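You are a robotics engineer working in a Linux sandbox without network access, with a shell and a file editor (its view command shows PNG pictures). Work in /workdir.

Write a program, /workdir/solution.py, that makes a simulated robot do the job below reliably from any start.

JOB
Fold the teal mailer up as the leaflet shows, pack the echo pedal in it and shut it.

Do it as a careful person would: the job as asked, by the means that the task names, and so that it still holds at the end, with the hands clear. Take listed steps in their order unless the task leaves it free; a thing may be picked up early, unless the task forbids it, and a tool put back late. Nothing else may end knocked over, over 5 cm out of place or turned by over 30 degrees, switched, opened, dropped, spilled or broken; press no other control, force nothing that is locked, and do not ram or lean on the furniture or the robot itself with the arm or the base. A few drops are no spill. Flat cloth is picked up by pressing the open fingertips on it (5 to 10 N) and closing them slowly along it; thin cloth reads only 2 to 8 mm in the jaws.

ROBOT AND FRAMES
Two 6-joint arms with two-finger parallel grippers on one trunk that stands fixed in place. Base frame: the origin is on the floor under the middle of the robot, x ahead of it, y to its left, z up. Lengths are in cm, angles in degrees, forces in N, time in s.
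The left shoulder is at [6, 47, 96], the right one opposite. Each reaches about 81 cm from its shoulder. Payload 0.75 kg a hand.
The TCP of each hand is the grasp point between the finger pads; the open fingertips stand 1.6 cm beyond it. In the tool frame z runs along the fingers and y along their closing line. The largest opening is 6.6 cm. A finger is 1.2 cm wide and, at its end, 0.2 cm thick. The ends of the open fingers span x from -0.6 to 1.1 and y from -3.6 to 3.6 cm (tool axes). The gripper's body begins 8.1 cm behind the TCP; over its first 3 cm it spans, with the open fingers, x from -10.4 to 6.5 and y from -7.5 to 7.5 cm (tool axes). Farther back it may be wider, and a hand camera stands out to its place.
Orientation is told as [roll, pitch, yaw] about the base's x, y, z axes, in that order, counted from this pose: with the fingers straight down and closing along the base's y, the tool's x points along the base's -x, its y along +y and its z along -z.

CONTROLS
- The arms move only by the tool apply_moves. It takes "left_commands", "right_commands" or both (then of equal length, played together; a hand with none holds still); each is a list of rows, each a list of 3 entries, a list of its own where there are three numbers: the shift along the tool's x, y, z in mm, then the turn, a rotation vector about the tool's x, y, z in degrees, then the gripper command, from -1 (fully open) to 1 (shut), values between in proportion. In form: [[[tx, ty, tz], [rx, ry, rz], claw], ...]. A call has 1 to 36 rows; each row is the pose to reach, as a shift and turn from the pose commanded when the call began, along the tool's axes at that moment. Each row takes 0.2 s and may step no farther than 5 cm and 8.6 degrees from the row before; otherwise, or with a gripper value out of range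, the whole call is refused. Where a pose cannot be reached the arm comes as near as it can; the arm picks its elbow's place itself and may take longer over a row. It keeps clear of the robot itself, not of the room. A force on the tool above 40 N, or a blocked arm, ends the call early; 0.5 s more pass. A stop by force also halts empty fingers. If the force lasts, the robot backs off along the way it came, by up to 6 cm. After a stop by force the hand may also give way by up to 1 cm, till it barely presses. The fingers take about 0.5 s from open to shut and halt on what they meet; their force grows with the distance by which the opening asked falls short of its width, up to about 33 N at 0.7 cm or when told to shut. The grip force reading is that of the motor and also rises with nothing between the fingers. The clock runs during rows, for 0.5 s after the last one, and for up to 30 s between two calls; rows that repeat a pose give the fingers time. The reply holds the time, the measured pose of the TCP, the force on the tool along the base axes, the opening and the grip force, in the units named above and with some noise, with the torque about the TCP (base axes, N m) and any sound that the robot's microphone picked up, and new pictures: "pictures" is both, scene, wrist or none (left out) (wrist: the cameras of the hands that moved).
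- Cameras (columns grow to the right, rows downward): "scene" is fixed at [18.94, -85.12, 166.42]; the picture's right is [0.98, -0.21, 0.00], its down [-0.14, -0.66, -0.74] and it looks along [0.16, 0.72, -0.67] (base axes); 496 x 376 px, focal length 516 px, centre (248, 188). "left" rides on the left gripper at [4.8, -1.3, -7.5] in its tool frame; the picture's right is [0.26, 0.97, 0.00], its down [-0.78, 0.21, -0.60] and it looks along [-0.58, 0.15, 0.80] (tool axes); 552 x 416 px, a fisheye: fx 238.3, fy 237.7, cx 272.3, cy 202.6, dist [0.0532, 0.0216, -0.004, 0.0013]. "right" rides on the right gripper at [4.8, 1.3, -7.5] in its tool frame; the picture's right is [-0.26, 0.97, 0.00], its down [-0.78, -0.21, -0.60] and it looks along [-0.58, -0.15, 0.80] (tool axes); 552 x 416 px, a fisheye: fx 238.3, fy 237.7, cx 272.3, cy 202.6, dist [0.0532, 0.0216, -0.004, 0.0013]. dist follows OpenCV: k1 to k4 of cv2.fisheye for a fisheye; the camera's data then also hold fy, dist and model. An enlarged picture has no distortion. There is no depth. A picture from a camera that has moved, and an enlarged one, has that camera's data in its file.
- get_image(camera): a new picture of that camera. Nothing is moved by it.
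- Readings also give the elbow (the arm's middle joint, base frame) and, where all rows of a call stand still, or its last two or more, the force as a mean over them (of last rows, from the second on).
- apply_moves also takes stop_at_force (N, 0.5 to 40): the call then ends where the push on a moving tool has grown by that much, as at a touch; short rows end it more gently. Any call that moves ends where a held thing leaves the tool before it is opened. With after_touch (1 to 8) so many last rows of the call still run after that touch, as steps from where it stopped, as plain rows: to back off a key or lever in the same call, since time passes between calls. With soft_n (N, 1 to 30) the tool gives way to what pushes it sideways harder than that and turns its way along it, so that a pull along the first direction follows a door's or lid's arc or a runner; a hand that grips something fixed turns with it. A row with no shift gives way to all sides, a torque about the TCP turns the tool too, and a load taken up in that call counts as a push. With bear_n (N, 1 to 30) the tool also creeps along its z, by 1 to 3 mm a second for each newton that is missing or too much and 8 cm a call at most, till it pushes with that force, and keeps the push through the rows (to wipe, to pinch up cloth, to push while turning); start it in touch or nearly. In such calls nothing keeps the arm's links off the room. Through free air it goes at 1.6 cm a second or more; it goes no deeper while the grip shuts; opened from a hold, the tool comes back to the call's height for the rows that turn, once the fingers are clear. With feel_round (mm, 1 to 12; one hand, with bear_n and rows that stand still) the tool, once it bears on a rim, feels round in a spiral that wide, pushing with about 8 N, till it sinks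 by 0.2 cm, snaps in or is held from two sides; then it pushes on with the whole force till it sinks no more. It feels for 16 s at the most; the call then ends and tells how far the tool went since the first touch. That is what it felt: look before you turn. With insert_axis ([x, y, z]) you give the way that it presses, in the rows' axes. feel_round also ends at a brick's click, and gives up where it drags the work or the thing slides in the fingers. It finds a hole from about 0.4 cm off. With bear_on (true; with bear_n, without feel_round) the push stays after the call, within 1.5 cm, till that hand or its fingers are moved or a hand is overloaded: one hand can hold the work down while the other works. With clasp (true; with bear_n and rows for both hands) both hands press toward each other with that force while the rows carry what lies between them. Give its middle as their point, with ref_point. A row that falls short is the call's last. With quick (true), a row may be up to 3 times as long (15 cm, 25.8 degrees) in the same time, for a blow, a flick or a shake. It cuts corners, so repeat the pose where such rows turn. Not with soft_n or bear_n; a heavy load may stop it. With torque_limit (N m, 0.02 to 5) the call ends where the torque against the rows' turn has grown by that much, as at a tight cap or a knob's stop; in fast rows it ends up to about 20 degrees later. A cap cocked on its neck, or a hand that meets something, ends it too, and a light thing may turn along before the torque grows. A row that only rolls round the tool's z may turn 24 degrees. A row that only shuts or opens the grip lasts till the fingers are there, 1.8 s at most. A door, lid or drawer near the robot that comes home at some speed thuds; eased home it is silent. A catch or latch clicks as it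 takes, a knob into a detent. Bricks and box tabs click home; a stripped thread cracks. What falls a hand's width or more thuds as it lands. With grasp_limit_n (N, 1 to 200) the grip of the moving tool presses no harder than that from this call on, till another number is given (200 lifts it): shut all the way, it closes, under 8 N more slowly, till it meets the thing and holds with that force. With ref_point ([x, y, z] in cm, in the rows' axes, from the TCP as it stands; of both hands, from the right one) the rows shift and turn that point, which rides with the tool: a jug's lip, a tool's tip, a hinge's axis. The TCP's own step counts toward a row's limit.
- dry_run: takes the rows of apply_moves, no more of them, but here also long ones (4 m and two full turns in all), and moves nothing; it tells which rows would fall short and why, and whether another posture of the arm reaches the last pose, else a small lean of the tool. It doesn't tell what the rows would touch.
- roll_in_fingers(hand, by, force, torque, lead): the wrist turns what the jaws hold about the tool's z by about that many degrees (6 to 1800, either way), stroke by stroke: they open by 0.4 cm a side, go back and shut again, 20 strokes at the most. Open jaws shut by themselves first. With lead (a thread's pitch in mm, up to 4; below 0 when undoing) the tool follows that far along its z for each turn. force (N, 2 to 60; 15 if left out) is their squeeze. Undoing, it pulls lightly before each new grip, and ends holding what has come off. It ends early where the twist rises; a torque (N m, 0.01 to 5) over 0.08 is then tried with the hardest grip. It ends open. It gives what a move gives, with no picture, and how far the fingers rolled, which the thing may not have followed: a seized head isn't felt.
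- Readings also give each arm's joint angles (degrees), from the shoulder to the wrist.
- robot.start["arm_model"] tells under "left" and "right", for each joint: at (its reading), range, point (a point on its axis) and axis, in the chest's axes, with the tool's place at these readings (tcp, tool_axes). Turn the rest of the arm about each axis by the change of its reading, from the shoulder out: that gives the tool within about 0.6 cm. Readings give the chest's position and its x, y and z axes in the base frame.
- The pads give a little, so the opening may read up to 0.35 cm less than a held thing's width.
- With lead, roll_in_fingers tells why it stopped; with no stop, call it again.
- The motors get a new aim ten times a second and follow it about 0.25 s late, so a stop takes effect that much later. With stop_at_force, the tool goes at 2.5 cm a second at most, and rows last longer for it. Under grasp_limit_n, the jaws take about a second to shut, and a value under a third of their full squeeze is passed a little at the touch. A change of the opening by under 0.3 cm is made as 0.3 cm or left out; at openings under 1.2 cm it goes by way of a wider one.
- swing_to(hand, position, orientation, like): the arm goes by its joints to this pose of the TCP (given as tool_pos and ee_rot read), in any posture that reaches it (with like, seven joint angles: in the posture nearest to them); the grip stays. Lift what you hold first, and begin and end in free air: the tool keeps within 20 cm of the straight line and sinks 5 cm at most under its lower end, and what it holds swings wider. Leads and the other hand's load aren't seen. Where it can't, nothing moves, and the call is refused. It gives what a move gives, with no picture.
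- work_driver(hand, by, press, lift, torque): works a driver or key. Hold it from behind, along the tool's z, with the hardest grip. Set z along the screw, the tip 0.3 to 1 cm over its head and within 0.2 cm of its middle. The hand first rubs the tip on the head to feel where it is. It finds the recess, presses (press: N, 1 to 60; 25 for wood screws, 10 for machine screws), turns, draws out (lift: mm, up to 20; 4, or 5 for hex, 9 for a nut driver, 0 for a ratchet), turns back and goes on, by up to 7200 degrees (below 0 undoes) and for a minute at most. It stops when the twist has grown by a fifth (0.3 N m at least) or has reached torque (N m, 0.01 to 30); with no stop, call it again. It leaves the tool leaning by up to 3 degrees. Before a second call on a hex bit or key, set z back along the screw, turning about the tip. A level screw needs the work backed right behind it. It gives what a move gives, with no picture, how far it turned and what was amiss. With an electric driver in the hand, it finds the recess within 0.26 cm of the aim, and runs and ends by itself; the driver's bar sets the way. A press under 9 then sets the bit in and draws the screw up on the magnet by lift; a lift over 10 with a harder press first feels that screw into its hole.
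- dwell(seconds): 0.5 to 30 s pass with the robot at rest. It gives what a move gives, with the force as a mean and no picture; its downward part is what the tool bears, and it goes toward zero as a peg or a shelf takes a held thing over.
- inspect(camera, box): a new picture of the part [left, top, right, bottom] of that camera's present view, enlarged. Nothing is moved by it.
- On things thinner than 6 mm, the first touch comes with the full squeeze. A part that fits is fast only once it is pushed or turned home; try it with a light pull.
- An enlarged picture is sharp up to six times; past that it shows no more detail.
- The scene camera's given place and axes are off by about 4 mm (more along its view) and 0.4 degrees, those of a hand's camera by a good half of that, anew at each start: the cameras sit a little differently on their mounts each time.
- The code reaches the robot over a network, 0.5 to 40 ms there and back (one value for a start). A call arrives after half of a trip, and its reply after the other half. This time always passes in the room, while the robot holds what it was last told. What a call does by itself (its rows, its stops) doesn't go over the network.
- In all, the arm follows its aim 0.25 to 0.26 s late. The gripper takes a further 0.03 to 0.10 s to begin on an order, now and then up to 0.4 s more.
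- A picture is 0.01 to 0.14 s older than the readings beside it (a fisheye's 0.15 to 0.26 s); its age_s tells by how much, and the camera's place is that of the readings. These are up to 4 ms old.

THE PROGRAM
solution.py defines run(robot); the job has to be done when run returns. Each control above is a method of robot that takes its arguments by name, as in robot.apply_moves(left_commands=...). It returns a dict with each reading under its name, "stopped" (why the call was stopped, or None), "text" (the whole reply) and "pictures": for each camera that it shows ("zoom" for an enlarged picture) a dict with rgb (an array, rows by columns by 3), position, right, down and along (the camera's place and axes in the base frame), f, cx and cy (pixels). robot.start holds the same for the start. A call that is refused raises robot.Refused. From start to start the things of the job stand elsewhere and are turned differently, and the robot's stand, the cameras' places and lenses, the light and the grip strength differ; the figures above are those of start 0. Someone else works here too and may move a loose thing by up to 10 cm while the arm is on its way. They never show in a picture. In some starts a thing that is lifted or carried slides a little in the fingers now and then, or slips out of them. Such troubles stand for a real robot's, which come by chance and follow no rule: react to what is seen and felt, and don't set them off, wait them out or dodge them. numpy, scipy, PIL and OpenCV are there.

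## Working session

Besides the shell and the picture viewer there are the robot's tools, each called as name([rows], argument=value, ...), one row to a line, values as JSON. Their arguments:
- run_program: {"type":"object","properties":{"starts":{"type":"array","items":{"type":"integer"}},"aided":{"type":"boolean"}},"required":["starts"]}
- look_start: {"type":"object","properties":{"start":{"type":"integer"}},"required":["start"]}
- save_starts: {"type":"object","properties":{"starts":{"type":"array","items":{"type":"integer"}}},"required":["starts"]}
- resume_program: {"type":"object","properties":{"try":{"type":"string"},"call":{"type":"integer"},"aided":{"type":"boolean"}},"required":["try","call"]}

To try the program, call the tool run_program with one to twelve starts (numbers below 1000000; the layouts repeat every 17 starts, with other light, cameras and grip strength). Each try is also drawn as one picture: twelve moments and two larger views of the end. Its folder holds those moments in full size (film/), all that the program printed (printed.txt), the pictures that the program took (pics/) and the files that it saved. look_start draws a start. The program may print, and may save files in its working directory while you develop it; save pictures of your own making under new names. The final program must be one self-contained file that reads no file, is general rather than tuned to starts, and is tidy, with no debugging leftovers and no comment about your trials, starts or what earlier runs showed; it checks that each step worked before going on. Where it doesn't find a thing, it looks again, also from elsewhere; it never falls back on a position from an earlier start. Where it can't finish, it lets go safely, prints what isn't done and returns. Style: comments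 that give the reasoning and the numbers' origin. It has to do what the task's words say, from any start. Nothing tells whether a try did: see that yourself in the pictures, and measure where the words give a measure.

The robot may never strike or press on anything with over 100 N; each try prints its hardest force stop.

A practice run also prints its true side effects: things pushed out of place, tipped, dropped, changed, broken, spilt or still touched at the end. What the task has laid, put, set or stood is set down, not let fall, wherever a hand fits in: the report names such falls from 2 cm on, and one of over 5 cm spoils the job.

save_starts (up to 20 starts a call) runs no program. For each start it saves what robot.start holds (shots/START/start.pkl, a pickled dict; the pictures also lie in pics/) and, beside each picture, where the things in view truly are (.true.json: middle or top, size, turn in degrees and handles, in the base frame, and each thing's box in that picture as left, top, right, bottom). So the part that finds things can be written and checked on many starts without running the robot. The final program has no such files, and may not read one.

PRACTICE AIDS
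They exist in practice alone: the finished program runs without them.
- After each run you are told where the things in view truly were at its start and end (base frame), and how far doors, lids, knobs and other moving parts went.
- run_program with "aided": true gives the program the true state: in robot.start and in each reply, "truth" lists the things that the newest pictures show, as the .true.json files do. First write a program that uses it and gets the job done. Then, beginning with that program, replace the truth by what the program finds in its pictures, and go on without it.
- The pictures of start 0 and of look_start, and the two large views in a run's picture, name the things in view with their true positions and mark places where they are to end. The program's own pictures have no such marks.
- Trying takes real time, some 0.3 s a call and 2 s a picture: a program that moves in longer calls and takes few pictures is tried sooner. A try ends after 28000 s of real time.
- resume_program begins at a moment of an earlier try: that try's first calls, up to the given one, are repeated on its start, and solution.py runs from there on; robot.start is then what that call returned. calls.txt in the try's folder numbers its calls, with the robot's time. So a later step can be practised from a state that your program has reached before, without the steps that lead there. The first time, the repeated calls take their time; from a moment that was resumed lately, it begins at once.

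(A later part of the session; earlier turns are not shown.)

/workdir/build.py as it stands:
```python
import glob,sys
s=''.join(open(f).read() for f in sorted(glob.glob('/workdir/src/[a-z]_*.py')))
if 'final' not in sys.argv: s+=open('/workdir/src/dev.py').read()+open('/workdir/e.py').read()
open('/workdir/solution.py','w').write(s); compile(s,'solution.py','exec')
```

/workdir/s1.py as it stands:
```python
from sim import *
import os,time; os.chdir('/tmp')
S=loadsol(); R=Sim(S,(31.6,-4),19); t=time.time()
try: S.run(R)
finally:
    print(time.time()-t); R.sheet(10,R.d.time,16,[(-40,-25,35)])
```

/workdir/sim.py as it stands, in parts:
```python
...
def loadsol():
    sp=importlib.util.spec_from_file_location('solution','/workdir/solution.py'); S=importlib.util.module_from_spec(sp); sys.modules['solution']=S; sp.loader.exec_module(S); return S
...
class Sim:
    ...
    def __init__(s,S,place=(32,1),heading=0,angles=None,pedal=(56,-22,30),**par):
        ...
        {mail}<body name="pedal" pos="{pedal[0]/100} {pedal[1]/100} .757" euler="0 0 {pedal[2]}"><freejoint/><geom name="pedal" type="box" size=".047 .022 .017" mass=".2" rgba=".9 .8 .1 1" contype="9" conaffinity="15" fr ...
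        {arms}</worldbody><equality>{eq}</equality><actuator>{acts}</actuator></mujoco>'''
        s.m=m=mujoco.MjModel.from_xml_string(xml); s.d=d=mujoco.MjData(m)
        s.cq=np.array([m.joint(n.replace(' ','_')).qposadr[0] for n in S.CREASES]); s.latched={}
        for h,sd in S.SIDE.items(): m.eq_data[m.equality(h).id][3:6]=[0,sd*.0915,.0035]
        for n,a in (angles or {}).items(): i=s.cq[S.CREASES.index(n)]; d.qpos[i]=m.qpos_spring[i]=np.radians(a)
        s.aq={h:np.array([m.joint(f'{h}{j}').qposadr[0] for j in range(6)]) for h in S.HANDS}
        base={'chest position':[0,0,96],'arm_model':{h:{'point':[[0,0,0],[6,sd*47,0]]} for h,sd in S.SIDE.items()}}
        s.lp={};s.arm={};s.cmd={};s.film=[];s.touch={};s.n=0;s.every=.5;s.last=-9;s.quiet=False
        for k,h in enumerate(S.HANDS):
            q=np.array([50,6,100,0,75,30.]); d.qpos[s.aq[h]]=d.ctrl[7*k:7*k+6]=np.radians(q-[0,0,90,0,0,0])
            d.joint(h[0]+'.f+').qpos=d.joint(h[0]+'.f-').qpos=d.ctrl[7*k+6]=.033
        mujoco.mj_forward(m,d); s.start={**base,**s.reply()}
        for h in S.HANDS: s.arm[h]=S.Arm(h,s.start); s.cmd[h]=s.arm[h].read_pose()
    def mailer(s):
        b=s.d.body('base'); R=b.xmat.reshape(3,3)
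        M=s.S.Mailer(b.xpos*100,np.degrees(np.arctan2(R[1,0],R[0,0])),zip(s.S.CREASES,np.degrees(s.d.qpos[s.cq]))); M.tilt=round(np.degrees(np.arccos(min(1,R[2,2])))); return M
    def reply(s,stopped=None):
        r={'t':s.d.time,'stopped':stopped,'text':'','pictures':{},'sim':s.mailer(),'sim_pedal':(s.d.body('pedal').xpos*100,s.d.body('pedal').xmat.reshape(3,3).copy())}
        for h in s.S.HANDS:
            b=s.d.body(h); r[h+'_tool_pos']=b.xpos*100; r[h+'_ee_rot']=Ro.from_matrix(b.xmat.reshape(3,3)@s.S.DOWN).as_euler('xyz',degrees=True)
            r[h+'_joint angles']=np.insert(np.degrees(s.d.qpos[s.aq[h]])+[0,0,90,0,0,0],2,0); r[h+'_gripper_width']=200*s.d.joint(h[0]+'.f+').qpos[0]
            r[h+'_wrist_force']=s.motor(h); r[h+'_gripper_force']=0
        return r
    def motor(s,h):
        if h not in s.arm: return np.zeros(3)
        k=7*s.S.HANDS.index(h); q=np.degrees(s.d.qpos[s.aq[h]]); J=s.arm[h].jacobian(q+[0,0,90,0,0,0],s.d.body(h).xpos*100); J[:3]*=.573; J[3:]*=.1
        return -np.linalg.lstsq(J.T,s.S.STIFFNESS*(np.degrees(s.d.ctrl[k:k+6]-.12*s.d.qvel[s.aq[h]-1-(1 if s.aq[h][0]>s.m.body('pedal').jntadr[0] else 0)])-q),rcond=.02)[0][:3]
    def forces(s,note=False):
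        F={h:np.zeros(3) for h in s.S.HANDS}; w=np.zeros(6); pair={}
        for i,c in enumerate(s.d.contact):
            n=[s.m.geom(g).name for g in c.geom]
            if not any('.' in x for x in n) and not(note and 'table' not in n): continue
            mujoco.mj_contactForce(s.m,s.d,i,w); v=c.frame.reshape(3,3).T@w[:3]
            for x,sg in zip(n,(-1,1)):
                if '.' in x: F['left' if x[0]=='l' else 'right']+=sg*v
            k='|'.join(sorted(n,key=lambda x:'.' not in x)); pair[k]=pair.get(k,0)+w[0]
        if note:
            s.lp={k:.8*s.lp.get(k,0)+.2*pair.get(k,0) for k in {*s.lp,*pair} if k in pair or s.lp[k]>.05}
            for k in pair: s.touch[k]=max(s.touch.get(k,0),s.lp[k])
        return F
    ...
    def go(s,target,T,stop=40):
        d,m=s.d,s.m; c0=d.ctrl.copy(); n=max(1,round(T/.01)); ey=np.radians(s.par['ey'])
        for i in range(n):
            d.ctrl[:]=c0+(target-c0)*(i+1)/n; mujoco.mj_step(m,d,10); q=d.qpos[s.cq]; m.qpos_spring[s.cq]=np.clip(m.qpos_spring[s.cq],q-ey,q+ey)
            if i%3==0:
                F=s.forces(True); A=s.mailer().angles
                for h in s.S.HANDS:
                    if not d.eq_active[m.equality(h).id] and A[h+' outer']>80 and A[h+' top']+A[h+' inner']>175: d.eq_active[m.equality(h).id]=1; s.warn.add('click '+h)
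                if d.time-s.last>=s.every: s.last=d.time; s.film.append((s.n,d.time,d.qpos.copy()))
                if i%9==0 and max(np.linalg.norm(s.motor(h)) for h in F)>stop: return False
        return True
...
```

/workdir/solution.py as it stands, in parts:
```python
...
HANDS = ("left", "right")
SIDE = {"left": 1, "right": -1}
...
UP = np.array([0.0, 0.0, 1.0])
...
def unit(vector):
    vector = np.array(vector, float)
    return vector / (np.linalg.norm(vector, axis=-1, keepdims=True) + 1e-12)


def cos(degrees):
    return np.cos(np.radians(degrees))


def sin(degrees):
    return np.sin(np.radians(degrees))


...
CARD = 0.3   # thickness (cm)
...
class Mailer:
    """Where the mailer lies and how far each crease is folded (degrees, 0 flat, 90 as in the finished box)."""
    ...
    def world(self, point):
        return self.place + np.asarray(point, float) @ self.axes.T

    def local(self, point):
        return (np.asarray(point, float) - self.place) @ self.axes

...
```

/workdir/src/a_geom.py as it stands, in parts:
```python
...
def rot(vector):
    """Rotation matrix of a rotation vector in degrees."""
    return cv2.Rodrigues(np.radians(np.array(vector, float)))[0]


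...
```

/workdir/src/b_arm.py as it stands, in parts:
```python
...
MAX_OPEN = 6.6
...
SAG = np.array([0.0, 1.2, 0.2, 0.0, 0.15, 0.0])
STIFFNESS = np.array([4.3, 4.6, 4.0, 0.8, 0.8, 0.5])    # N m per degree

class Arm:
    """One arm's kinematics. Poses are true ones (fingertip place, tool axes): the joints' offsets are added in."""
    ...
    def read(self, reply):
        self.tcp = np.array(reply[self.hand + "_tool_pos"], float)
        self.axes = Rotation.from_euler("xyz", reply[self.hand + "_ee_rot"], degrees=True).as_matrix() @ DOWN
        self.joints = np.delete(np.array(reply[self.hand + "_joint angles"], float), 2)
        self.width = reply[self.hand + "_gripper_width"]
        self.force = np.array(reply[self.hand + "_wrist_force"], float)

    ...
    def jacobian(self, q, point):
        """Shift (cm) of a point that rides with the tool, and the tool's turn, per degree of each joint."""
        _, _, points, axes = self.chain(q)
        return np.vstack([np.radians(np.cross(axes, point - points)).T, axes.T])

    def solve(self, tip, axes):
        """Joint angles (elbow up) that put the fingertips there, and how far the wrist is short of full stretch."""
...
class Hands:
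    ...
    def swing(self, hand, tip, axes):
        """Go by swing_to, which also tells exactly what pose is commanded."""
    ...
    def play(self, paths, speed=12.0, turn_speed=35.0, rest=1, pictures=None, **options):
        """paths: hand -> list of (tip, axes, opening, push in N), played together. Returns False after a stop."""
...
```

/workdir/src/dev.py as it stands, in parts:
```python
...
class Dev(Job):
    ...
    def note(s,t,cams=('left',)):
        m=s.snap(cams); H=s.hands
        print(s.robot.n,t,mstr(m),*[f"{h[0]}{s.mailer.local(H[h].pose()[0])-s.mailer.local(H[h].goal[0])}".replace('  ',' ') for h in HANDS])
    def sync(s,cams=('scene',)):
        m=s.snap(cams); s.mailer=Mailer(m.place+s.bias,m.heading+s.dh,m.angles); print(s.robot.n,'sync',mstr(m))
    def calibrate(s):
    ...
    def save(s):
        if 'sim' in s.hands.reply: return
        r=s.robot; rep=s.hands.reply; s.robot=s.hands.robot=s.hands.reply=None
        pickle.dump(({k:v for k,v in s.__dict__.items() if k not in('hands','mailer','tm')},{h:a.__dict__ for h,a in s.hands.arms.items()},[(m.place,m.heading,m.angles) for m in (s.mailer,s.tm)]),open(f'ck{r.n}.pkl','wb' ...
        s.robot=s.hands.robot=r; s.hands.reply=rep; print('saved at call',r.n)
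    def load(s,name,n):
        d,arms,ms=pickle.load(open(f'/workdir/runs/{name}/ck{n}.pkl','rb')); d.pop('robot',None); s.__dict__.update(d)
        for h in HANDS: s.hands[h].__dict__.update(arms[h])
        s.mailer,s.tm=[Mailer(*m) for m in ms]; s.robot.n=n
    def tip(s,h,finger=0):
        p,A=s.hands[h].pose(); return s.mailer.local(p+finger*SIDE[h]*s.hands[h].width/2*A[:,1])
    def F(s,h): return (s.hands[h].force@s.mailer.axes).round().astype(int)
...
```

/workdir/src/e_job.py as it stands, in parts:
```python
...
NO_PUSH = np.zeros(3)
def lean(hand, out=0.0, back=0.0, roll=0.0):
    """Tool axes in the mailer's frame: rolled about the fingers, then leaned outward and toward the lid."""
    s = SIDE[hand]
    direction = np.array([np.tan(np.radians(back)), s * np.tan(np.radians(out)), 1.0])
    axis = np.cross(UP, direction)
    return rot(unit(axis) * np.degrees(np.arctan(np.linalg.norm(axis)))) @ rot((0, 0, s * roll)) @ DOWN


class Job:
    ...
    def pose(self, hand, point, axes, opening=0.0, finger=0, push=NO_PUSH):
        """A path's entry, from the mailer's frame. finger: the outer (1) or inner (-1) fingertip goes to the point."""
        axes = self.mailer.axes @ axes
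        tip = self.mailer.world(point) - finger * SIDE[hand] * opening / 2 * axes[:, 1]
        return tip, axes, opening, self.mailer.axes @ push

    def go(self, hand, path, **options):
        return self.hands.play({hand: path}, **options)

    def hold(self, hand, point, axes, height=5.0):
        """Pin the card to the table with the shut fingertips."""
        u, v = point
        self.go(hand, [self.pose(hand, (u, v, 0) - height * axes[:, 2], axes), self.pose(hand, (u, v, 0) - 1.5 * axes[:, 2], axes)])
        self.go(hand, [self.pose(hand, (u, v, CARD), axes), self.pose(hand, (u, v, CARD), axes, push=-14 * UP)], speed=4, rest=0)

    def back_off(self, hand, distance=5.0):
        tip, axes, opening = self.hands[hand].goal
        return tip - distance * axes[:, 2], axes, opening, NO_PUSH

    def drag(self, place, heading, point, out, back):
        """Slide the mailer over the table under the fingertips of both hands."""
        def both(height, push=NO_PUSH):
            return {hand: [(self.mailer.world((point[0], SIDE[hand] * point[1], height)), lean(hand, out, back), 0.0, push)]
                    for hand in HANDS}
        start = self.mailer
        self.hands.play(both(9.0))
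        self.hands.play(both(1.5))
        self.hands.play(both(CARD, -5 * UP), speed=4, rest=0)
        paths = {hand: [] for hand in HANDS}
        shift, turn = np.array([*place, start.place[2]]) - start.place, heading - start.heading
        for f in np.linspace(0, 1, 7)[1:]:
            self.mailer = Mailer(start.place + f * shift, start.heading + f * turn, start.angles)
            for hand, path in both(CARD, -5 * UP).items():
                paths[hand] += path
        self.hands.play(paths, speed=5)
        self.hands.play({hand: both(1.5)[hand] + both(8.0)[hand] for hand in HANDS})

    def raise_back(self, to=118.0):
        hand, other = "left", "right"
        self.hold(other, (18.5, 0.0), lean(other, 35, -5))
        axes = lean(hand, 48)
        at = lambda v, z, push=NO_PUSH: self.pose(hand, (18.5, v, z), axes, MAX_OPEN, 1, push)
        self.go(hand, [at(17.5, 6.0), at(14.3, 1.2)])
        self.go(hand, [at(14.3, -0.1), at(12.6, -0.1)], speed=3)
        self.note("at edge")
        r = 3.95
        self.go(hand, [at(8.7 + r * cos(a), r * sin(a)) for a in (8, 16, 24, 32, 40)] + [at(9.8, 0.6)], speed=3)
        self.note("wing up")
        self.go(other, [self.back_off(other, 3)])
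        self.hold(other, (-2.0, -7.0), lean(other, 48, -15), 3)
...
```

resume_program(try="011_start10", call=48, aided=true)

```text
start 10: the program ran to its end; ended at 208 s after 83 calls; force stops 2, the hardest at 40 N; side effects: none; picture: runs/012_start10/film.png
truly, at the start (base frame, cm): teal mailer middle [31.6, -4.0, 74.1], turned -71.0 degrees; echo pedal middle [60.5, -25.0, 76.1], turned 32.0 degrees; teal mailer inside top [32.0, -3.9, 74.3], turned -71.0 degrees; teal mailer left back ear middle [35.7, 10.2, 74.1], turned to 0.0 degrees (shut 90.0, open 0.0); teal mailer left outer wall middle [27.5, 7.9, 74.1], turned to -0.0 degrees (shut 90.0, open 0.0); teal mailer left wall top middle [26.5, 10.8, 74.1], turned to 0.0 degrees (shut 90.0, open 0.0); teal mailer left inner wall middle [25.5, 13.7, 74.1], turned to 0.0 degrees (shut 90.0, open 0.0); teal mailer left lid wing middle [44.4, 11.8, 74.1], turned to 0.0 degrees (shut 90.0, open 0.0); teal mailer back wall middle [39.8, -1.2, 74.1], turned to -0.0 degrees (shut 90.0, open 0.0); teal mailer lid middle [47.8, 1.6, 74.1], turned to -0.0 degrees (shut 90.0, open 0.0); teal mailer left front ear middle [19.6, 4.7, 74.1], turned to -0.0 degrees (shut 90.0, open 0.0); teal mailer right inner wall middle [37.7, -21.7, 74.1], turned to 0.0 degrees (shut 90.0, open 0.0); teal mailer right wall top middle [36.7, -18.8, 74.1], turned to 0.0 degrees (shut 90.0, open 0.0); teal mailer front wall middle [23.4, -6.8, 74.1], turned to 0.0 degrees (shut 90.0, open 0.0); teal mailer right outer wall middle [35.7, -15.9, 74.1], turned to -0.0 degrees (shut 90.0, open 0.0); teal mailer right front ear middle [27.5, -18.2, 74.1], turned to -0.0 degrees (shut 90.0, open 0.0)
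truly, at the end (base frame, cm): teal mailer middle [36.3, -6.1, 74.2], turned -86.0 degrees; echo pedal middle [60.5, -25.0, 76.1], turned 32.0 degrees; teal mailer inside top [36.7, -6.0, 74.3], turned -86.0 degrees; teal mailer left inner wall middle [35.0, 12.6, 74.2], turned to -0.0 degrees (shut 90.0, open 0.0); teal mailer left wall top middle [35.2, 9.6, 74.2], turned to -0.0 degrees (shut 90.0, open 0.0); teal mailer back wall middle [45.0, -5.4, 74.2], turned to 0.0 degrees (shut 90.0, open 0.0); teal mailer left outer wall middle [35.4, 6.5, 74.2], turned to 0.0 degrees (shut 90.0, open 0.0); teal mailer front wall middle [27.7, -6.7, 74.2], turned to 0.1 degrees (shut 90.0, open 0.0); teal mailer left back ear middle [44.0, 6.6, 74.2], turned to 0.2 degrees (shut 90.0, open 0.0); teal mailer left front ear middle [27.0, 5.4, 74.2], turned to 0.0 degrees (shut 90.0, open 0.0); teal mailer right outer wall middle [37.3, -18.6, 74.1], turned to -0.0 degrees (shut 90.0, open 0.0); teal mailer lid middle [53.4, -4.8, 74.1], turned to -0.0 degrees (shut 90.0, open 0.0); teal mailer right back ear middle [45.7, -17.5, 74.2], turned to 0.1 degrees (shut 90.0, open 0.0); teal mailer right front ear middle [28.7, -18.8, 74.2], turned to 0.0 degrees (shut 90.0, open 0.0); teal mailer right wall top middle [37.5, -21.7, 74.2], turned to 0.5 degrees (shut 90.0, open 0.0); teal mailer right lid wing middle [54.4, -15.5, 74.2], turned to 0.1 degrees (shut 90.0, open 0.0)
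truly, parts that move: teal mailer left back ear turns from 90 (shut) to 0 (open) degrees: 0 at the start, 0 to 0.2 on the way, 0.2 at the end; teal mailer left outer wall turns from 90 (shut) to 0 (open) degrees: -0 at the start, -0 to 0.1 on the way, 0 at the end; teal mailer left wall top turns from 90 (shut) to 0 (open) degrees: 0 at the start, 0 to 0.3 on the way, -0 at the end; teal mailer left inner wall turns from 90 (shut) to 0 (open) degrees: 0 at the start, 0 to 0.1 on the way, -0 at the end; teal mailer left lid wing turns from 90 (shut) to 0 (open) degrees: 0 at the start, 0 to 0.2 on the way, 0.1 at the end; teal mailer back wall turns from 90 (shut) to 0 (open) degrees: -0 at the start, -0 to -0 on the way, 0 at the end; teal mailer lid turns from 90 (shut) to 0 (open) degrees: -0 at the start, -0 to 0.1 on the way, -0 at the end; teal mailer left front ear turns from 90 (shut) to 0 (open) degrees: -0 at the start, -0 to -0 on the way, 0 at the end
50 -0.1 0.8 [ 0.06 22.09  0.21] [-5  2  3] [ 0.79 21.24  0.2 ] [ 2 12  8] [ 0.07 20.64  1.1 ] [ 1  0 -2] 
  STOP 59 stopped in row 4 (left hand): the force on the tool passed its limit at 40 N (the readings are from after the 
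50 -0.1 1.5 [ 0.03 22.1   0.2 ] [-7  3  6] [ 0.41 21.59  0.2 ] [ 1 -1  1] [ 0.27 19.77  1.64] [-2  2 -1] 
50 -0.5 0.8 [ 0.44 21.97  0.2 ] [1 1 1] [ 0.72 20.73  0.21] [0 5 2] [ 0.49 20.49  1.73] [ 0  1 -2] 
  STOP 69 stopped in row 5 (left hand): the force on the tool passed its limit at 40 N (the readings are from after the 
50 -0.5 1.5 [ 0.36 21.89  0.2 ] [-1  2  2] [ 0.81 20.91  0.19] [ 2 -2  1] [ 0.49 19.86  1.8 ] [ 0  1 -2] 
50 -0.5 2.2 [ 0.38 22.01  0.19] [ 1 -1 -1] [ 0.52 19.17  0.23] [-1  2  0] [ 0.46 19.15  1.78] [ 0  0 -1] 
77 sync [36.69 -1.81 h2.2] 
32 -0.1 0.8 [ 0.49 22.01  0.68] [2 0 0] [ 0.37 20.4   0.63] [1 0 1] [ 0.38 20.38  1.84] [ 3 -1 -2] 
32 -0.1 1.5 [ 0.39 22.09  0.55] [-2  2  0] [ 0.5  19.77  0.69] [0 0 0] [ 0.53 19.75  1.8 ] [ 3 -2 -2] 
32 -0.5 0.8 [ 0.51 22.06  0.21] [0 0 0] [ 0.44 20.44  0.26] [-1  0  0] [ 0.38 20.45  1.77] [ 2 -1 -2] 
32 -0.5 1.5 [ 0.45 21.98  0.2 ] [ 3 -1 -1] [ 0.45 19.72  0.22] [1 1 1] [ 0.41 19.78  1.79] [ 1 -2 -3] 
32 -0.5 2.2 [ 0.38 22.11  0.19] [-2  1 -2] [ 0.54 19.25  0.18] [-1  1  1] [ 0.5  19.18  1.79] [ 0  0 -2] 
104 sync [36.47 -3.89 h4.0] 
15 -0.1 0.8 [ 0.5  21.95  0.56] [ 2 -1 -1] [ 0.44 20.53  0.57] [-1  1 -1] [ 0.46 20.48  1.74] [ 1  0 -1] 
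15 -0.1 1.5 [ 0.48 21.95  0.57] [ 2 -2 -1] [ 0.39 19.8   0.56] [-1  1 -1] [ 0.3  19.96  1.62] [-1  1 -2] 
15 -0.5 0.8 [ 0.46 21.97  0.11] [ 1 -1 -1] [ 0.45 20.44  0.15] [1 0 0] [ 0.48 20.42  1.83] [ 0 -2 -2] 
15 -0.5 1.5 [ 0.52 21.91  0.13] [ 3 -2 -1] [ 0.47 19.83  0.15] [ 0  1 -1] [ 0.43 19.86  1.58] [ 4 -4 -2] 
15 -0.5 2.2 [ 0.48 21.98  0.18] [1 1 0] [ 0.5  19.06  0.16] [0 1 0] [ 0.39 19.03  1.69] [ 4 -2 -1] 
131 sync [36.33 -6.08 h4.3]
```

```bash
cd /workdir && cat > e.py <<'EOF'
def steps(J):
    J.load('011_start10',48); h='left'; H=J.hands
    J.hold('right',(0,-3),lean('right',10,5))
    for out in (12,22,32):
        A=lean(h,out,5); at=lambda v,z: J.pose(h,(0,v,z),A,4.,1)
        J.go(h,[at(22,4)])
        for depth,inter in ((-.1,.8),(-.1,1.4),(-.1,2.),(-.4,1.4),(-.4,2.)):
            J.go(h,[at(22.1,1.5)]); J.go(h,[at(22.1,depth)],speed=3); o=[J.tip(h,1),J.F(h)]
            ok=J.go(h,[at(21.33-inter,depth)],speed=3); o+=[J.tip(h,1),J.F(h)]
            if not ok: return
            J.go(h,[at(21.33-inter,1.2)],speed=2); o+=[J.tip(h,1),J.F(h)]
            print(out,depth,inter,*o,J.tip('right')[1].round(2),'CAUGHT' if o[-2][1]>21.33-inter*.5 else '')
            J.go(h,[at(22.1,1.5)],speed=5)
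        J.sync(('left',))
EOF
python3 build.py
```

```text
(no output)
```

resume_program(try="011_start10", call=48, aided=true)

```text
start 10: the program ran to its end; ended at 147 s after 43 calls; force stops 1, the hardest at 40 N; side effects: pedal box is still touched; pedal box left inner is still touched; picture: runs/013_start10/film.png
truly, at the start (base frame, cm): teal mailer middle [31.6, -4.0, 74.1], turned -71.0 degrees; echo pedal middle [60.5, -25.0, 76.1], turned 32.0 degrees; teal mailer inside top [32.0, -3.9, 74.3], turned -71.0 degrees; teal mailer left back ear middle [35.7, 10.2, 74.1], turned to 0.0 degrees (shut 90.0, open 0.0); teal mailer left outer wall middle [27.5, 7.9, 74.1], turned to -0.0 degrees (shut 90.0, open 0.0); teal mailer left wall top middle [26.5, 10.8, 74.1], turned to 0.0 degrees (shut 90.0, open 0.0); teal mailer left inner wall middle [25.5, 13.7, 74.1], turned to 0.0 degrees (shut 90.0, open 0.0); teal mailer left lid wing middle [44.4, 11.8, 74.1], turned to 0.0 degrees (shut 90.0, open 0.0); teal mailer back wall middle [39.8, -1.2, 74.1], turned to -0.0 degrees (shut 90.0, open 0.0); teal mailer lid middle [47.8, 1.6, 74.1], turned to -0.0 degrees (shut 90.0, open 0.0); teal mailer left front ear middle [19.6, 4.7, 74.1], turned to -0.0 degrees (shut 90.0, open 0.0); teal mailer right inner wall middle [37.7, -21.7, 74.1], turned to 0.0 degrees (shut 90.0, open 0.0); teal mailer right wall top middle [36.7, -18.8, 74.1], turned to 0.0 degrees (shut 90.0, open 0.0); teal mailer front wall middle [23.4, -6.8, 74.1], turned to 0.0 degrees (shut 90.0, open 0.0); teal mailer right outer wall middle [35.7, -15.9, 74.1], turned to -0.0 degrees (shut 90.0, open 0.0); teal mailer right front ear middle [27.5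, -18.2, 74.1], turned to -0.0 degrees (shut 90.0, open 0.0)
truly, at the end (base frame, cm): teal mailer middle [37.0, -0.2, 74.1], turned -90.0 degrees; echo pedal middle [60.5, -25.0, 76.1], turned 32.0 degrees; teal mailer inside top [37.4, -0.2, 74.3], turned -90.0 degrees; teal mailer left inner wall middle [37.1, 18.5, 74.3], turned to 0.9 degrees (shut 90.0, open 0.0); teal mailer left wall top middle [37.1, 15.5, 74.2], turned to 1.0 degrees (shut 90.0, open 0.0); teal mailer left outer wall middle [37.1, 12.4, 74.2], turned to 0.4 degrees (shut 90.0, open 0.0); teal mailer back wall middle [45.7, -0.2, 74.2], turned to 0.1 degrees (shut 90.0, open 0.0); teal mailer right outer wall middle [36.9, -12.8, 74.2], turned to 0.7 degrees (shut 90.0, open 0.0); teal mailer front wall middle [28.4, -0.1, 74.2], turned to 0.2 degrees (shut 90.0, open 0.0); teal mailer left back ear middle [45.6, 11.9, 74.2], turned to 0.2 degrees (shut 90.0, open 0.0); teal mailer left front ear middle [28.6, 12.0, 74.2], turned to 0.1 degrees (shut 90.0, open 0.0); teal mailer right back ear middle [45.5, -12.3, 74.2], turned to 0.3 degrees (shut 90.0, open 0.0); teal mailer right wall top middle [36.9, -15.9, 74.2], turned to 0.4 degrees (shut 90.0, open 0.0); teal mailer right front ear middle [28.4, -12.2, 74.2], turned to 0.0 degrees (shut 90.0, open 0.0); teal mailer right inner wall middle [36.9, -18.9, 74.3], turned to -0.0 degrees (shut 90.0, open 0.0); teal mailer lid middle [54.2, -0.3, 74.2], turned to -0.0 degrees (shut 90.0, open 0.0)
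truly, parts that move: teal mailer left back ear turns from 90 (shut) to 0 (open) degrees: 0 at the start, 0 to 0.2 on the way, 0.2 at the end; teal mailer left outer wall turns from 90 (shut) to 0 (open) degrees: -0 at the start, -0 to 3.6 on the way, 0.4 at the end; teal mailer left wall top turns from 90 (shut) to 0 (open) degrees: 0 at the start, 0 to 2.4 on the way, 1 at the end; teal mailer left inner wall turns from 90 (shut) to 0 (open) degrees: 0 at the start, 0 to 2.1 on the way, 0.9 at the end; teal mailer left lid wing turns from 90 (shut) to 0 (open) degrees: 0 at the start, 0 to 0.1 on the way, 0.1 at the end; teal mailer back wall turns from 90 (shut) to 0 (open) degrees: -0 at the start, -0 to 0.1 on the way, 0.1 at the end; teal mailer lid turns from 90 (shut) to 0 (open) degrees: -0 at the start, -0 to 0.1 on the way, -0 at the end; teal mailer left front ear turns from 90 (shut) to 0 (open) degrees: -0 at the start, -0 to 0.1 on the way, 0.1 at the end
12 -0.1 0.8 [-0.15 22.12  0.09] [-2  1  3] [ 0.06 21.19  0.1 ] [-4  9  5] [ 0.06 21.19  0.78] [ 2  4 -3] -3.25 CAUGHT
12 -0.1 1.4 [ 0.01 22.08  0.1 ] [-2  1  1] [ 0.26 21.1   0.09] [-3 14 13] [ 0.24 21.08  0.81] [-1  9 -1] -3.28 CAUGHT
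12 -0.1 2.0 [-0.11 22.13  0.09] [-5  4  5] [ 0.29 20.95  0.1 ] [-8 19 11] [ 0.28 20.9   0.54] [ 2 11 -2] -3.39 CAUGHT
12 -0.4 1.4 [-0.16 22.05  0.08] [-3  4 13] [ 0.18 20.91  0.08] [-6 15 14] [ 0.16 20.89  0.75] [ 2  7 -2] -3.4 CAUGHT
12 -0.4 2.0 [-0.07 22.05  0.09] [-5  4 11] [ 0.27 20.89  0.09] [-11  22  18] [ 0.24 20.87  0.44] [-1 14 -2] -3.45 CAUGHT
77 sync [36.92 0.10 h0.1] l.W1 l.I1
22 -0.1 0.8 [ 0.06 21.89  0.13] [-1 -1  0] [ 0.21 21.18  0.13] [-7 11  2] [ 0.06 21.12  0.92] [ 0  7 -1] -3.15 CAUGHT
22 -0.1 1.4 [-0.14 22.    0.1 ] [-2  1  5] [ 0.23 21.13  0.14] [-8 16 13] [ 0.2  21.08  0.63] [ 1 10 -1] -3.19 CAUGHT
  STOP 91 stopped in row 7 (left hand): the force on the tool passed its limit at 40 N (the readings are from after the
```

```bash
cd /workdir && cat > t2.py <<'EOF'
from sim import *
S=loadsol(); np.set_printoptions(precision=2,suppress=True)
X=[];Y=[];Q=[];F=[]
for run,ck in (('runs/011_start10',None),('runs/013_start10','runs/011_start10/ck48.pkl')):
    log=pickle.load(open(run+'/log.pkl','rb')); st=log[0][2]
    A={h:S.Arm(h,st) for h in S.HANDS}; cmd={}
    if ck: cmd={h:a['command'] for h,a in pickle.load(open(ck,'rb'))[1].items()}
    for n,a,r in log[1:]:
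        if n=='swing_to': cmd[a['hand']]=np.array(a['position']),Ro.from_euler('xyz',a['orientation'],degrees=True).as_matrix()@S.DOWN; continue
        if n!='apply_moves': continue
        if r['stopped']: cmd={}; continue
        for h in S.HANDS:
            if a.get(h+'_commands') and h in cmd:
                t,w,_=a[h+'_commands'][-1]; p,R=cmd[h]; cmd[h]=p+R@t/10,R@S.rot(w); arm=A[h]; arm.read(r)
                qc=arm.solve(cmd[h][0]+cmd[h][1]@S.TIP,cmd[h][1])[0]; J=arm.jacobian(arm.joints,arm.tcp)
                if qc[4]<25: continue
                X.append(qc-arm.joints); Y.append(-(0.573*J[:3].T@arm.force+J[3:].T@r[h+'_torque'])); Q.append(arm.joints); F.append(np.linalg.norm(arm.force))
X,Y,F=np.array(X),np.array(Y),np.array(F); print(len(X))
for j in range(6):
    p=np.polyfit(X[:,j],Y[:,j],1); print(j,p.round(2),'r',np.corrcoef(X[:,j],Y[:,j])[0,1].round(2),'sd',X[:,j].std().round(2),Y[:,j].std().round(2),'ratio',(Y[:,j].std()/X[:,j].std()).round(2))
for i in np.argsort(-F)[:8]: print(X[i]+S.SAG,Y[i],Q[i].round())
EOF
python3 t2.py
```

```text
101
0 [2.42 0.06] r 0.92 sd 0.45 1.18 ratio 2.63
1 [3.32 4.  ] r 0.9 sd 0.56 2.05 ratio 3.68
2 [4.63 0.65] r 0.7 sd 0.28 1.84 ratio 6.65
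3 [ 1.11 -0.12] r 0.87 sd 0.44 0.56 ratio 1.28
4 [1.89 0.12] r 0.82 sd 0.41 0.94 ratio 2.31
5 [ 0.1 -0. ] r 0.52 sd 0.35 0.07 ratio 0.19
[ 1.46  0.98 -0.62  1.56 -1.56 -0.85] [ 3.81  2.92 -5.6   1.88 -3.79 -0.15] [ 35.  32. 107.  21.  41.  27.]
[ 1.66  0.65 -0.61  1.29 -1.18 -0.13] [ 3.78  0.79 -5.46  1.87 -2.99 -0.1 ] [ 34.  32. 107.  21.  41.  26.]
[ 1.37  0.59 -0.44  1.3  -0.92 -0.51] [ 3.    1.79 -4.23  1.42 -2.   -0.14] [ 30.  31. 112.  40.  37.   5.]
[ 1.    0.93 -0.59  0.97 -0.87 -0.67] [ 3.16  2.52 -3.47  1.28 -2.67 -0.17] [ 34.  32. 108.  22.  40.  26.]
[-0.14  2.26  0.56 -0.37 -1.02 -0.82] [-0.47  9.4   4.89 -0.58 -3.48 -0.11] [ 46.  35. 125. 133.  34. -84.]
[ 1.2   0.5  -0.38  1.09 -0.88 -0.44] [ 3.46  2.51 -2.49  1.32 -2.07 -0.15] [ 34.  32. 108.  22.  40.  26.]
[ 0.16  1.94  0.47 -0.52  0.36  0.15] [ 0.58  9.74  6.52 -0.66  1.3  -0.02] [50. 50. 71. 15. 56. 42.]
[-0.01  2.15  0.68 -0.16 -1.41 -0.96] [-0.59  8.31  5.08 -0.92 -2.74 -0.23] [ 41.  39. 114. 122.  30. -73.]
```

```bash
cd /workdir
sed -i 's/STIFFNESS = np.array(\[4.3, 4.6, 4.0, 0.8, 0.8, 0.5\])/STIFFNESS = np.array([2.5, 4.0, 6.5, 1.25, 2.3, 0.3])/' src/b_arm.py && python3 - <<'EOF'
s=open('sim.py').read()
s=s.replace("np.degrees(s.d.ctrl[k:k+6]-.12*s.d.qvel[s.aq[h]-1-(1 if s.aq[h][0]>s.m.body('pedal').jntadr[0] else 0)])","np.degrees(s.d.ctrl[k:k+6]-.12*s.d.qvel[s.aq[h]-2])")
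open('sim.py','w').write(s)
s=open('src/e_job.py').read()
a=s.index('    def hold(')
s=s[:a]+'''    def hold(self, hand, point, axes, height=5.0):
        """Pin the card to the table with the shut fingertips."""
        u, v = point
        self.go(hand, [self.pose(hand, (u, v, 0) - height * axes[:, 2], axes), self.pose(hand, (u, v, 1.3), axes)])
        self.go(hand, [self.pose(hand, (u, v, CARD), axes), self.pose(hand, (u, v, CARD), axes, push=-14 * UP)], speed=4, rest=0)

    def back_off(self, hand, distance=5.0):
        tip, axes, opening = self.hands[hand].goal
        return tip - distance * axes[:, 2], axes, opening, NO_PUSH

    def release(self, hand, distance=5.0):
        """Straight up first: a fingertip that leaves sideways takes the card along."""
        tip, axes, opening = self.hands[hand].goal
        return [(tip, axes, opening, NO_PUSH), (tip + UP, axes, opening, NO_PUSH), (tip + UP - distance * axes[:, 2], axes, opening, NO_PUSH)]

    def drag(self, place, heading, point, out, back):
        """Slide the mailer over the table under the fingertips of both hands."""
        def both(height, push=NO_PUSH):
            return {hand: [(self.mailer.world((point[0], SIDE[hand] * point[1], height)), lean(hand, out, back), 0.0, push)]
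                    for hand in HANDS}
        start = self.mailer
        self.hands.play(both(9.0))
        self.hands.play(both(1.5))
        self.hands.play(both(CARD, -4 * UP), speed=4, rest=0)
        paths = {hand: [] for hand in HANDS}
        shift, turn = np.array([*place, start.place[2]]) - start.place, heading - start.heading
        last = both(CARD)
        for f in np.linspace(0, 1, 7)[1:]:
            self.mailer = Mailer(start.place + f * shift, start.heading + f * turn, start.angles)
            now = both(CARD)
            for hand in HANDS:
                paths[hand].append(now[hand][0][:3] + (4 * unit(now[hand][0][0] - last[hand][0][0]) - 4 * UP,))
            last = now
        self.hands.play(paths, speed=5)
        self.hands.play({hand: self.release(hand, 6) for hand in HANDS})

    def catch(self, hand, edge, inward, axes, opening, finger):
        """Set a fingertip on the table beside a flat edge and push it against the edge; returns where it met it."""
        edge, inward = np.array([*edge, 0.0]), np.array([*inward, 0.0])
        at = lambda d, z, push=NO_PUSH: self.pose(hand, edge + d * inward + z * UP, axes, opening, finger, push)
        self.go(hand, [at(-0.9, 5.0), at(-0.9, 1.2)])
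        self.go(hand, [at(-0.9, -0.1), at(0.3, -0.1), at(0.3, -0.1, 6 * inward)], speed=3)
        return (self.fingertip(hand, finger) - edge) @ inward

    def fingertip(self, hand, finger=0):
        tip, axes = self.hands[hand].pose()
        return self.mailer.local(tip + finger * SIDE[hand] * self.hands[hand].width / 2 * axes[:, 1])

    def raise_back(self, to=118.0):
        hand, other = "left", "right"
        self.hold(other, (18.5, 0.0), lean(other, 30, 0))
        met = self.catch(hand, (18.5, 13.33), (0, -1), lean(hand, 12, 0), MAX_OPEN, 1)
        self.note(f"at edge {met:.2f}")
        path = []
        for a in (8, 16, 24, 32, 40, 48):
            radial = np.array([0, cos(a), sin(a)])
            path.append(self.pose(hand, (18.5, 8.7, 0.15) + (4.4 - met) * radial, lean(hand, 12 + 0.75 * a), MAX_OPEN, 1, -6 * radial))
        self.go(hand, path, speed=3)
        self.note("wing up")
        self.go(hand, [self.pose(hand, (18.5, 9.9, 0.7), lean(hand, 48), MAX_OPEN, 1)], speed=4)
        self.note("under")
        self.go(other, self.release(other, 3))
        self.hold(other, (-2.0, -7.0), lean(other, 48, -15), 3)
        path = []
        for a in [*range(4, int(to), 8), to]:
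            f = min(a / 45, 1)
            point = (5.9, 0, 0.15) + rot((0, -a, 0)) @ (np.interp(a, (45, 100), (12.6, 8.5)), 9.8 - 2.8 * f, 0.45 - 0.6 * f)
            path.append(self.pose(hand, point, lean(hand, 48 + 12 * f, 0, -min(a, 90)), MAX_OPEN, 1))
        for k in (4, 8, 12, 16):
            self.go(hand, path[k - 4:k], speed=8)
            self.note("lid")
        for k in (-3, -5):
            self.go(hand, path[k:k + 2][::-1], speed=8)
            self.note("lid back")
        self.go(hand, [self.back_off(hand, 12)])
        self.go(other, self.release(other))
        self.note("done")

    def raise_front(self, to=114.0):
        hand, other = "left", "right"
        self.hold(other, (0.0, -5.0), lean(other, 48, -15))
        axes = lean(hand, 0, -8, -90)
        self.go(hand, [self.pose(hand, (-8, 15, 14), lean(hand, 15, 0, -45), MAX_OPEN)])
        met = self.catch(hand, (-11.38, 2.5), (1, 0), axes, MAX_OPEN, -1)
        self.note(f"at edge {met:.2f}")
        path = []
        for a in [*range(8, int(to), 8), to]:
            radial, normal = np.array([-cos(a), 0, sin(a)]), np.array([sin(a), 0, cos(a)])
            r, gap, push = (np.interp(a, (45, 80), x) for x in ((5.25 - met, 4.2), (0, 0.2), (6, 0)))
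            path.append(self.pose(hand, (-5.9, 2.5, 0.15) + r * radial - gap * normal, lean(hand, 0, -min(8 + a / 2, 25), -90),
                                  np.interp(a, (20, 60), (MAX_OPEN, 4)), -1, -push * radial))
        for k in (4, 8, 12, 16):
            self.go(hand, path[k - 4:k], speed=4)
            self.note("front")
        self.go(hand, [path[-3], path[-5], self.pose(hand, (-9, 2.5, 9), path[-1][1], 4, -1)], speed=6)
        self.note("done")
'''
open('src/e_job.py','w').write(s)
EOF
cat > e.py <<'EOF'
def steps(J):
    if 'sim' in J.hands.reply: J.calibrate()
    else: J.load('011_start10',9)
    J.drag((31.5,1),0,(8.6,12),25,10); J.sync(); J.save()
    J.raise_back(); J.sync(); J.save()
    J.hands.play({'left':[J.pose('left',(-4,22,14),lean('left',30,10))]})
    J.drag((37,1),0,(-2,13),25,0); J.sync(); J.save()
    J.raise_front(); J.sync(); J.save()
EOF
python3 build.py && python3 s1.py
```

```text
   [1 t1] 
   [2 t3] 
   [3 t6] 
   [4 t8] 
   [5 t9] r.f+|right_back_ear:2 r.f-|right_back_ear:2 l.f+|left_back_ear:2 l.f-|left_back_ear:2
   [6 t11] l.f+|left_back_ear:4 l.f-|left_back_ear:3 r.f+|right_back_ear:4 r.f-|right_back_ear:4
   [7 t13] l.f+|left_back_ear:1 l.f-|left_back_ear:1 r.f+|right_back_ear:3 r.f-|right_back_ear:3
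7 sync [31.62 1.12 h0.4] 
   [8 t15] 
  STOP 8 force
   [9 t16] 
  STOP 9 force
   [10 t18] 
   [11 t20] l.f+|table:6
11 at edge 1.47 [31.11 0.42 h-0.7]  l[-0.46 -1.15 0.6 ] r[-0. -0. -0.]
   [12 t23] 
12 wing up [31.11 0.42 h-0.7]  l[-0.63 -0.45 -0.57] r[-0. -0. -0.]
   [13 t25] 
13 under [31.11 0.42 h-0.7]  l[0.  0.03 0.02] r[-0. -0. -0.]
   [14 t26] 
  STOP 14 force
   [15 t26] 
  STOP 15 force
   [16 t27] 
  STOP 16 force
   [17 t29] 
17 lid [31.11 0.42 h-0.7]  l[ 0.04 0.01 -0.05] r[0. 0. 0.]
   [18 t32] 
18 lid [31.11 0.42 h-0.7]  l[ 0.05 -0.01 -0.02] r[0. 0. 0.]
   [19 t34] 
19 lid [31.11 0.42 h-0.7]  l[ 0.07 -0.02 0.02] r[0. 0. 0.]
   [20 t36] 
20 lid [31.11 0.42 h-0.7]  l[ 0.02 0.01 -0.05] r[0. 0. 0.]
   [21 t37] 
21 lid back [31.11 0.42 h-0.7]  l[-0.09 0.03 -0.14] r[0. 0. 0.]
   [22 t38] 
22 lid back [31.11 0.42 h-0.7]  l[-0.08 0.01 -0.04] r[0. 0. 0.]
   [23 t40] 
   [24 t41] 
  STOP 24 force
24 done [31.11 0.42 h-0.7]  l[0. 0. 0.] r[0. 0. 0.]
24 sync [31.11 0.42 h-0.7] 
   [25 t45] 
   [26 t45] 
  STOP 26 force
   [27 t46] 
  STOP 27 force
   [28 t46] 
  STOP 28 force
   [29 t47] 
  STOP 29 force
   [30 t48] 
  STOP 30 force
30 sync [31.11 0.42 h-0.7] 
   [31 t48] 
  STOP 31 force
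   [32 t49] 
  STOP 32 force
   [33 t51] 
   [34 t53] l.f-|platform:21
  STOP 34 force
   [35 t55] l.f-|platform:19
  STOP 35 force
35 at edge 0.96 [31.11 0.42 h-0.7]  l[0. 0. 0.] r[0. 0. 0.]
   [36 t58] l.f-|platform:11
36 front [31.11 0.42 h-0.7]  l[2.29 0.22 0.57] r[0. 0. 0.]
   [37 t60] l.f-|platform:11
37 front [31.11 0.42 h-0.7]  l[ 0.19 0.23 -0.28] r[0. 0. 0.]
   [38 t61] 
38 front [31.11 0.42 h-0.7]  l[-0.07 0.  -0. ] r[0. 0. 0.]
   [39 t63] 
39 front [31.11 0.42 h-0.7]  l[-0.05 0.  0.02] r[0. 0. 0.]
   [40 t65] 
40 done [31.11 0.42 h-0.7]  l[-0.01 -0.05 -0.04] r[0. 0. 0.]
40 sync [31.11 0.42 h-0.7] 
14.834789037704468
```

```bash
cd /workdir && python3 - <<'EOF'
s=open('sim.py').read()
a=s.index("    def motor("); b=s.index("    def forces(")
s=s[:a]+s[b:]
s=s.replace("s.motor(h)","s.F[h]").replace("s.lp={};","s.F={h:np.zeros(3) for h in S.HANDS};s.lp={};").replace("F=s.forces(True);","F=s.forces(True); s.F={h:.8*s.F[h]+.2*F[h] for h in F};").replace("if i%9==0 and max(np.linalg.norm(s.F[h]) for h in F)>stop","if max(np.linalg.norm(s.F[h]) for h in F)>min(stop,32 if stop<99 else 999)")
open('sim.py','w').write(s)
EOF
python3 s1.py | tail -36
```

```text
19 lid [31.91 -0.83 h-2.6] back41 lid66 l.wg82 l[0.41 0.17 0.06] r[ 0.08 -0.09 0.11]
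   [20 t42] r.f+|base:6 r.f-|base:6 l.f+|left_wing:2 r.dummy|right_wing:1
20 lid [31.90 -0.83 h-2.5] back18 lid47 l.wg64 l[ 0.04 0.  -0. ] r[ 0.08 -0.09 0.11]
   [21 t43] r.f+|base:6 r.f-|base:6
21 lid back [31.90 -0.83 h-2.5] back18 lid47 l.wg64 l[-0.08 0.02 -0.09] r[ 0.08 -0.09 0.11]
   [22 t45] r.f+|base:6 r.f-|base:6
22 lid back [31.90 -0.83 h-2.5] back18 lid47 l.wg64 l[-0.08 0.01 -0.03] r[ 0.07 -0.09 0.11]
   [23 t47] r.f+|base:6 r.f-|base:6
   [24 t49] r.f+|base:6 r.f-|base:6
24 done [31.91 -0.83 h-2.5] back18 lid47 l.wg64 l[ 0.04 -0.07 -0.08] r[ 0.01 0.08 -0.07]
24 sync [31.91 -0.83 h-2.5] back18 lid47 l.wg64
   [25 t53] 
   [26 t55] 
   [27 t56] 
   [28 t58] l.f+|left_outer:0 l.f-|left_outer:0 r.f+|right_outer:1 r.f-|right_outer:1
   [29 t60] l.f+|left_outer:4 l.f-|left_outer:3 r.f+|right_outer:2 r.f-|right_outer:3
   [30 t62] l.f+|left_outer:1 l.f-|left_outer:1
30 sync [36.51 0.82 h-1.5] back18 lid47 l.wg64
   [31 t64] 
   [32 t65] r.f+|base:7 r.f-|base:8
   [33 t68] r.f+|base:6 r.f-|base:7
   [34 t70] r.f+|base:6 r.f-|base:6
   [35 t72] r.f+|base:6 r.f-|base:6 l.f-|table:5 l.f-|front:6
35 at edge 0.32 [36.78 0.73 h-2.6] front1 back18 lid47 l.wg64 l[0.04 0.02 0.26] r[ 0.16 -0.14 0.11]
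   [36 t75] r.f+|base:7 r.f-|base:8 l.f-|front:6
36 front [37.11 0.65 h-4.2] front23 back18 lid47 l.wg64 l[-0.09 0.2 -0.41] r[ 0.26 -0.2  0.11]
   [37 t77] r.f+|base:8 r.f-|base:8 l.f-|front:6
37 front [37.15 0.64 h-4.4] front6 back18 lid47 l.wg64 l[ 0.07 0.26 -0.4 ] r[ 0.25 -0.19 0.11]
   [38 t78] r.f+|base:7 r.f-|base:8
38 front [37.14 0.65 h-4.4] front6 back18 lid47 l.wg64 l[-0.03 -0.02 0. ] r[ 0.23 -0.18 0.11]
   [39 t80] r.f+|base:7 r.f-|base:8
39 front [37.14 0.65 h-4.4] front6 back18 lid47 l.wg64 l[0.  0.02 0.02] r[ 0.21 -0.17 0.11]
   [40 t82] r.f+|base:7 r.f-|base:7
40 done [37.13 0.66 h-4.4] front6 back18 lid47 l.wg64 l[ 0.03 -0.01 -0.06] r[ 0.19 -0.15 0.11]
40 sync [37.13 0.66 h-4.4] front6 back18 lid47 l.wg64
24.52576231956482
```

```bash
cd /workdir && sed -i 's/R.sheet(10,R.d.time,16,\[(-40,-25,35)\])/R.sheet(20,41,8,[(-40,-12,25),(15,50,20)],at=(10,3,6))/' s1.py && python3 s1.py | sed -n 8,27p
```

```text
7 sync [31.62 1.12 h0.4] 
   [8 t15] 
   [9 t17] r.f+|lid:7 r.f-|lid:7
   [10 t19] r.f+|lid:7 r.f-|lid:7
   [11 t22] r.f+|lid:7 r.f-|lid:8 l.f+|table:5 l.f+|left_wing:9
11 at edge 0.08 [31.65 1.08 h0.3] l.wg2 l[0.2 0.2 0.36] r[ 0.01 -0.11 -0. ]
   [12 t25] r.f+|lid:7 r.f-|lid:7 l.f+|left_wing:9
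12 wing up [31.65 0.97 h0.3] l.wg37 l[ 0.17 0.56 -0.4 ] r[ 0.02 -0.12 -0. ]
   [13 t27] r.f+|lid:11 r.f-|lid:12 l.f+|left_wing:21
13 under [32.17 0.84 h-1.5]  l[ 1.36 2.46 -0.53] r[ 0.58 -0.68 -0. ]
   [14 t29] r.f+|lid:9 r.f-|lid:9 l.f+|left_wing:14
   [15 t32] 
   [16 t33] r.f+|base:7 r.f-|base:8
   [17 t36] r.f+|base:7 r.f-|base:7 l.f+|left_wing:2
17 lid [31.88 -0.76 h-2.1] back16 lid11 l.wg33 l[ 0.36 0.42 -0.23] r[ 0.08 -0.1  0.11]
   [18 t38] r.f+|base:6 r.f-|base:7 l.f+|left_wing:2
18 lid [31.92 -0.81 h-2.5] back31 lid32 l.wg72 l[0.47 0.27 0.04] r[ 0.08 -0.1  0.11]
   [19 t40] r.f+|base:6 r.f-|base:7 l.f+|left_wing:2
19 lid [31.91 -0.83 h-2.6] back41 lid66 l.wg82 l[0.41 0.17 0.06] r[ 0.08 -0.09 0.11]
   [20 t42] r.f+|base:6 r.f-|base:6 l.f+|left_wing:2 r.dummy|right_wing:1
```

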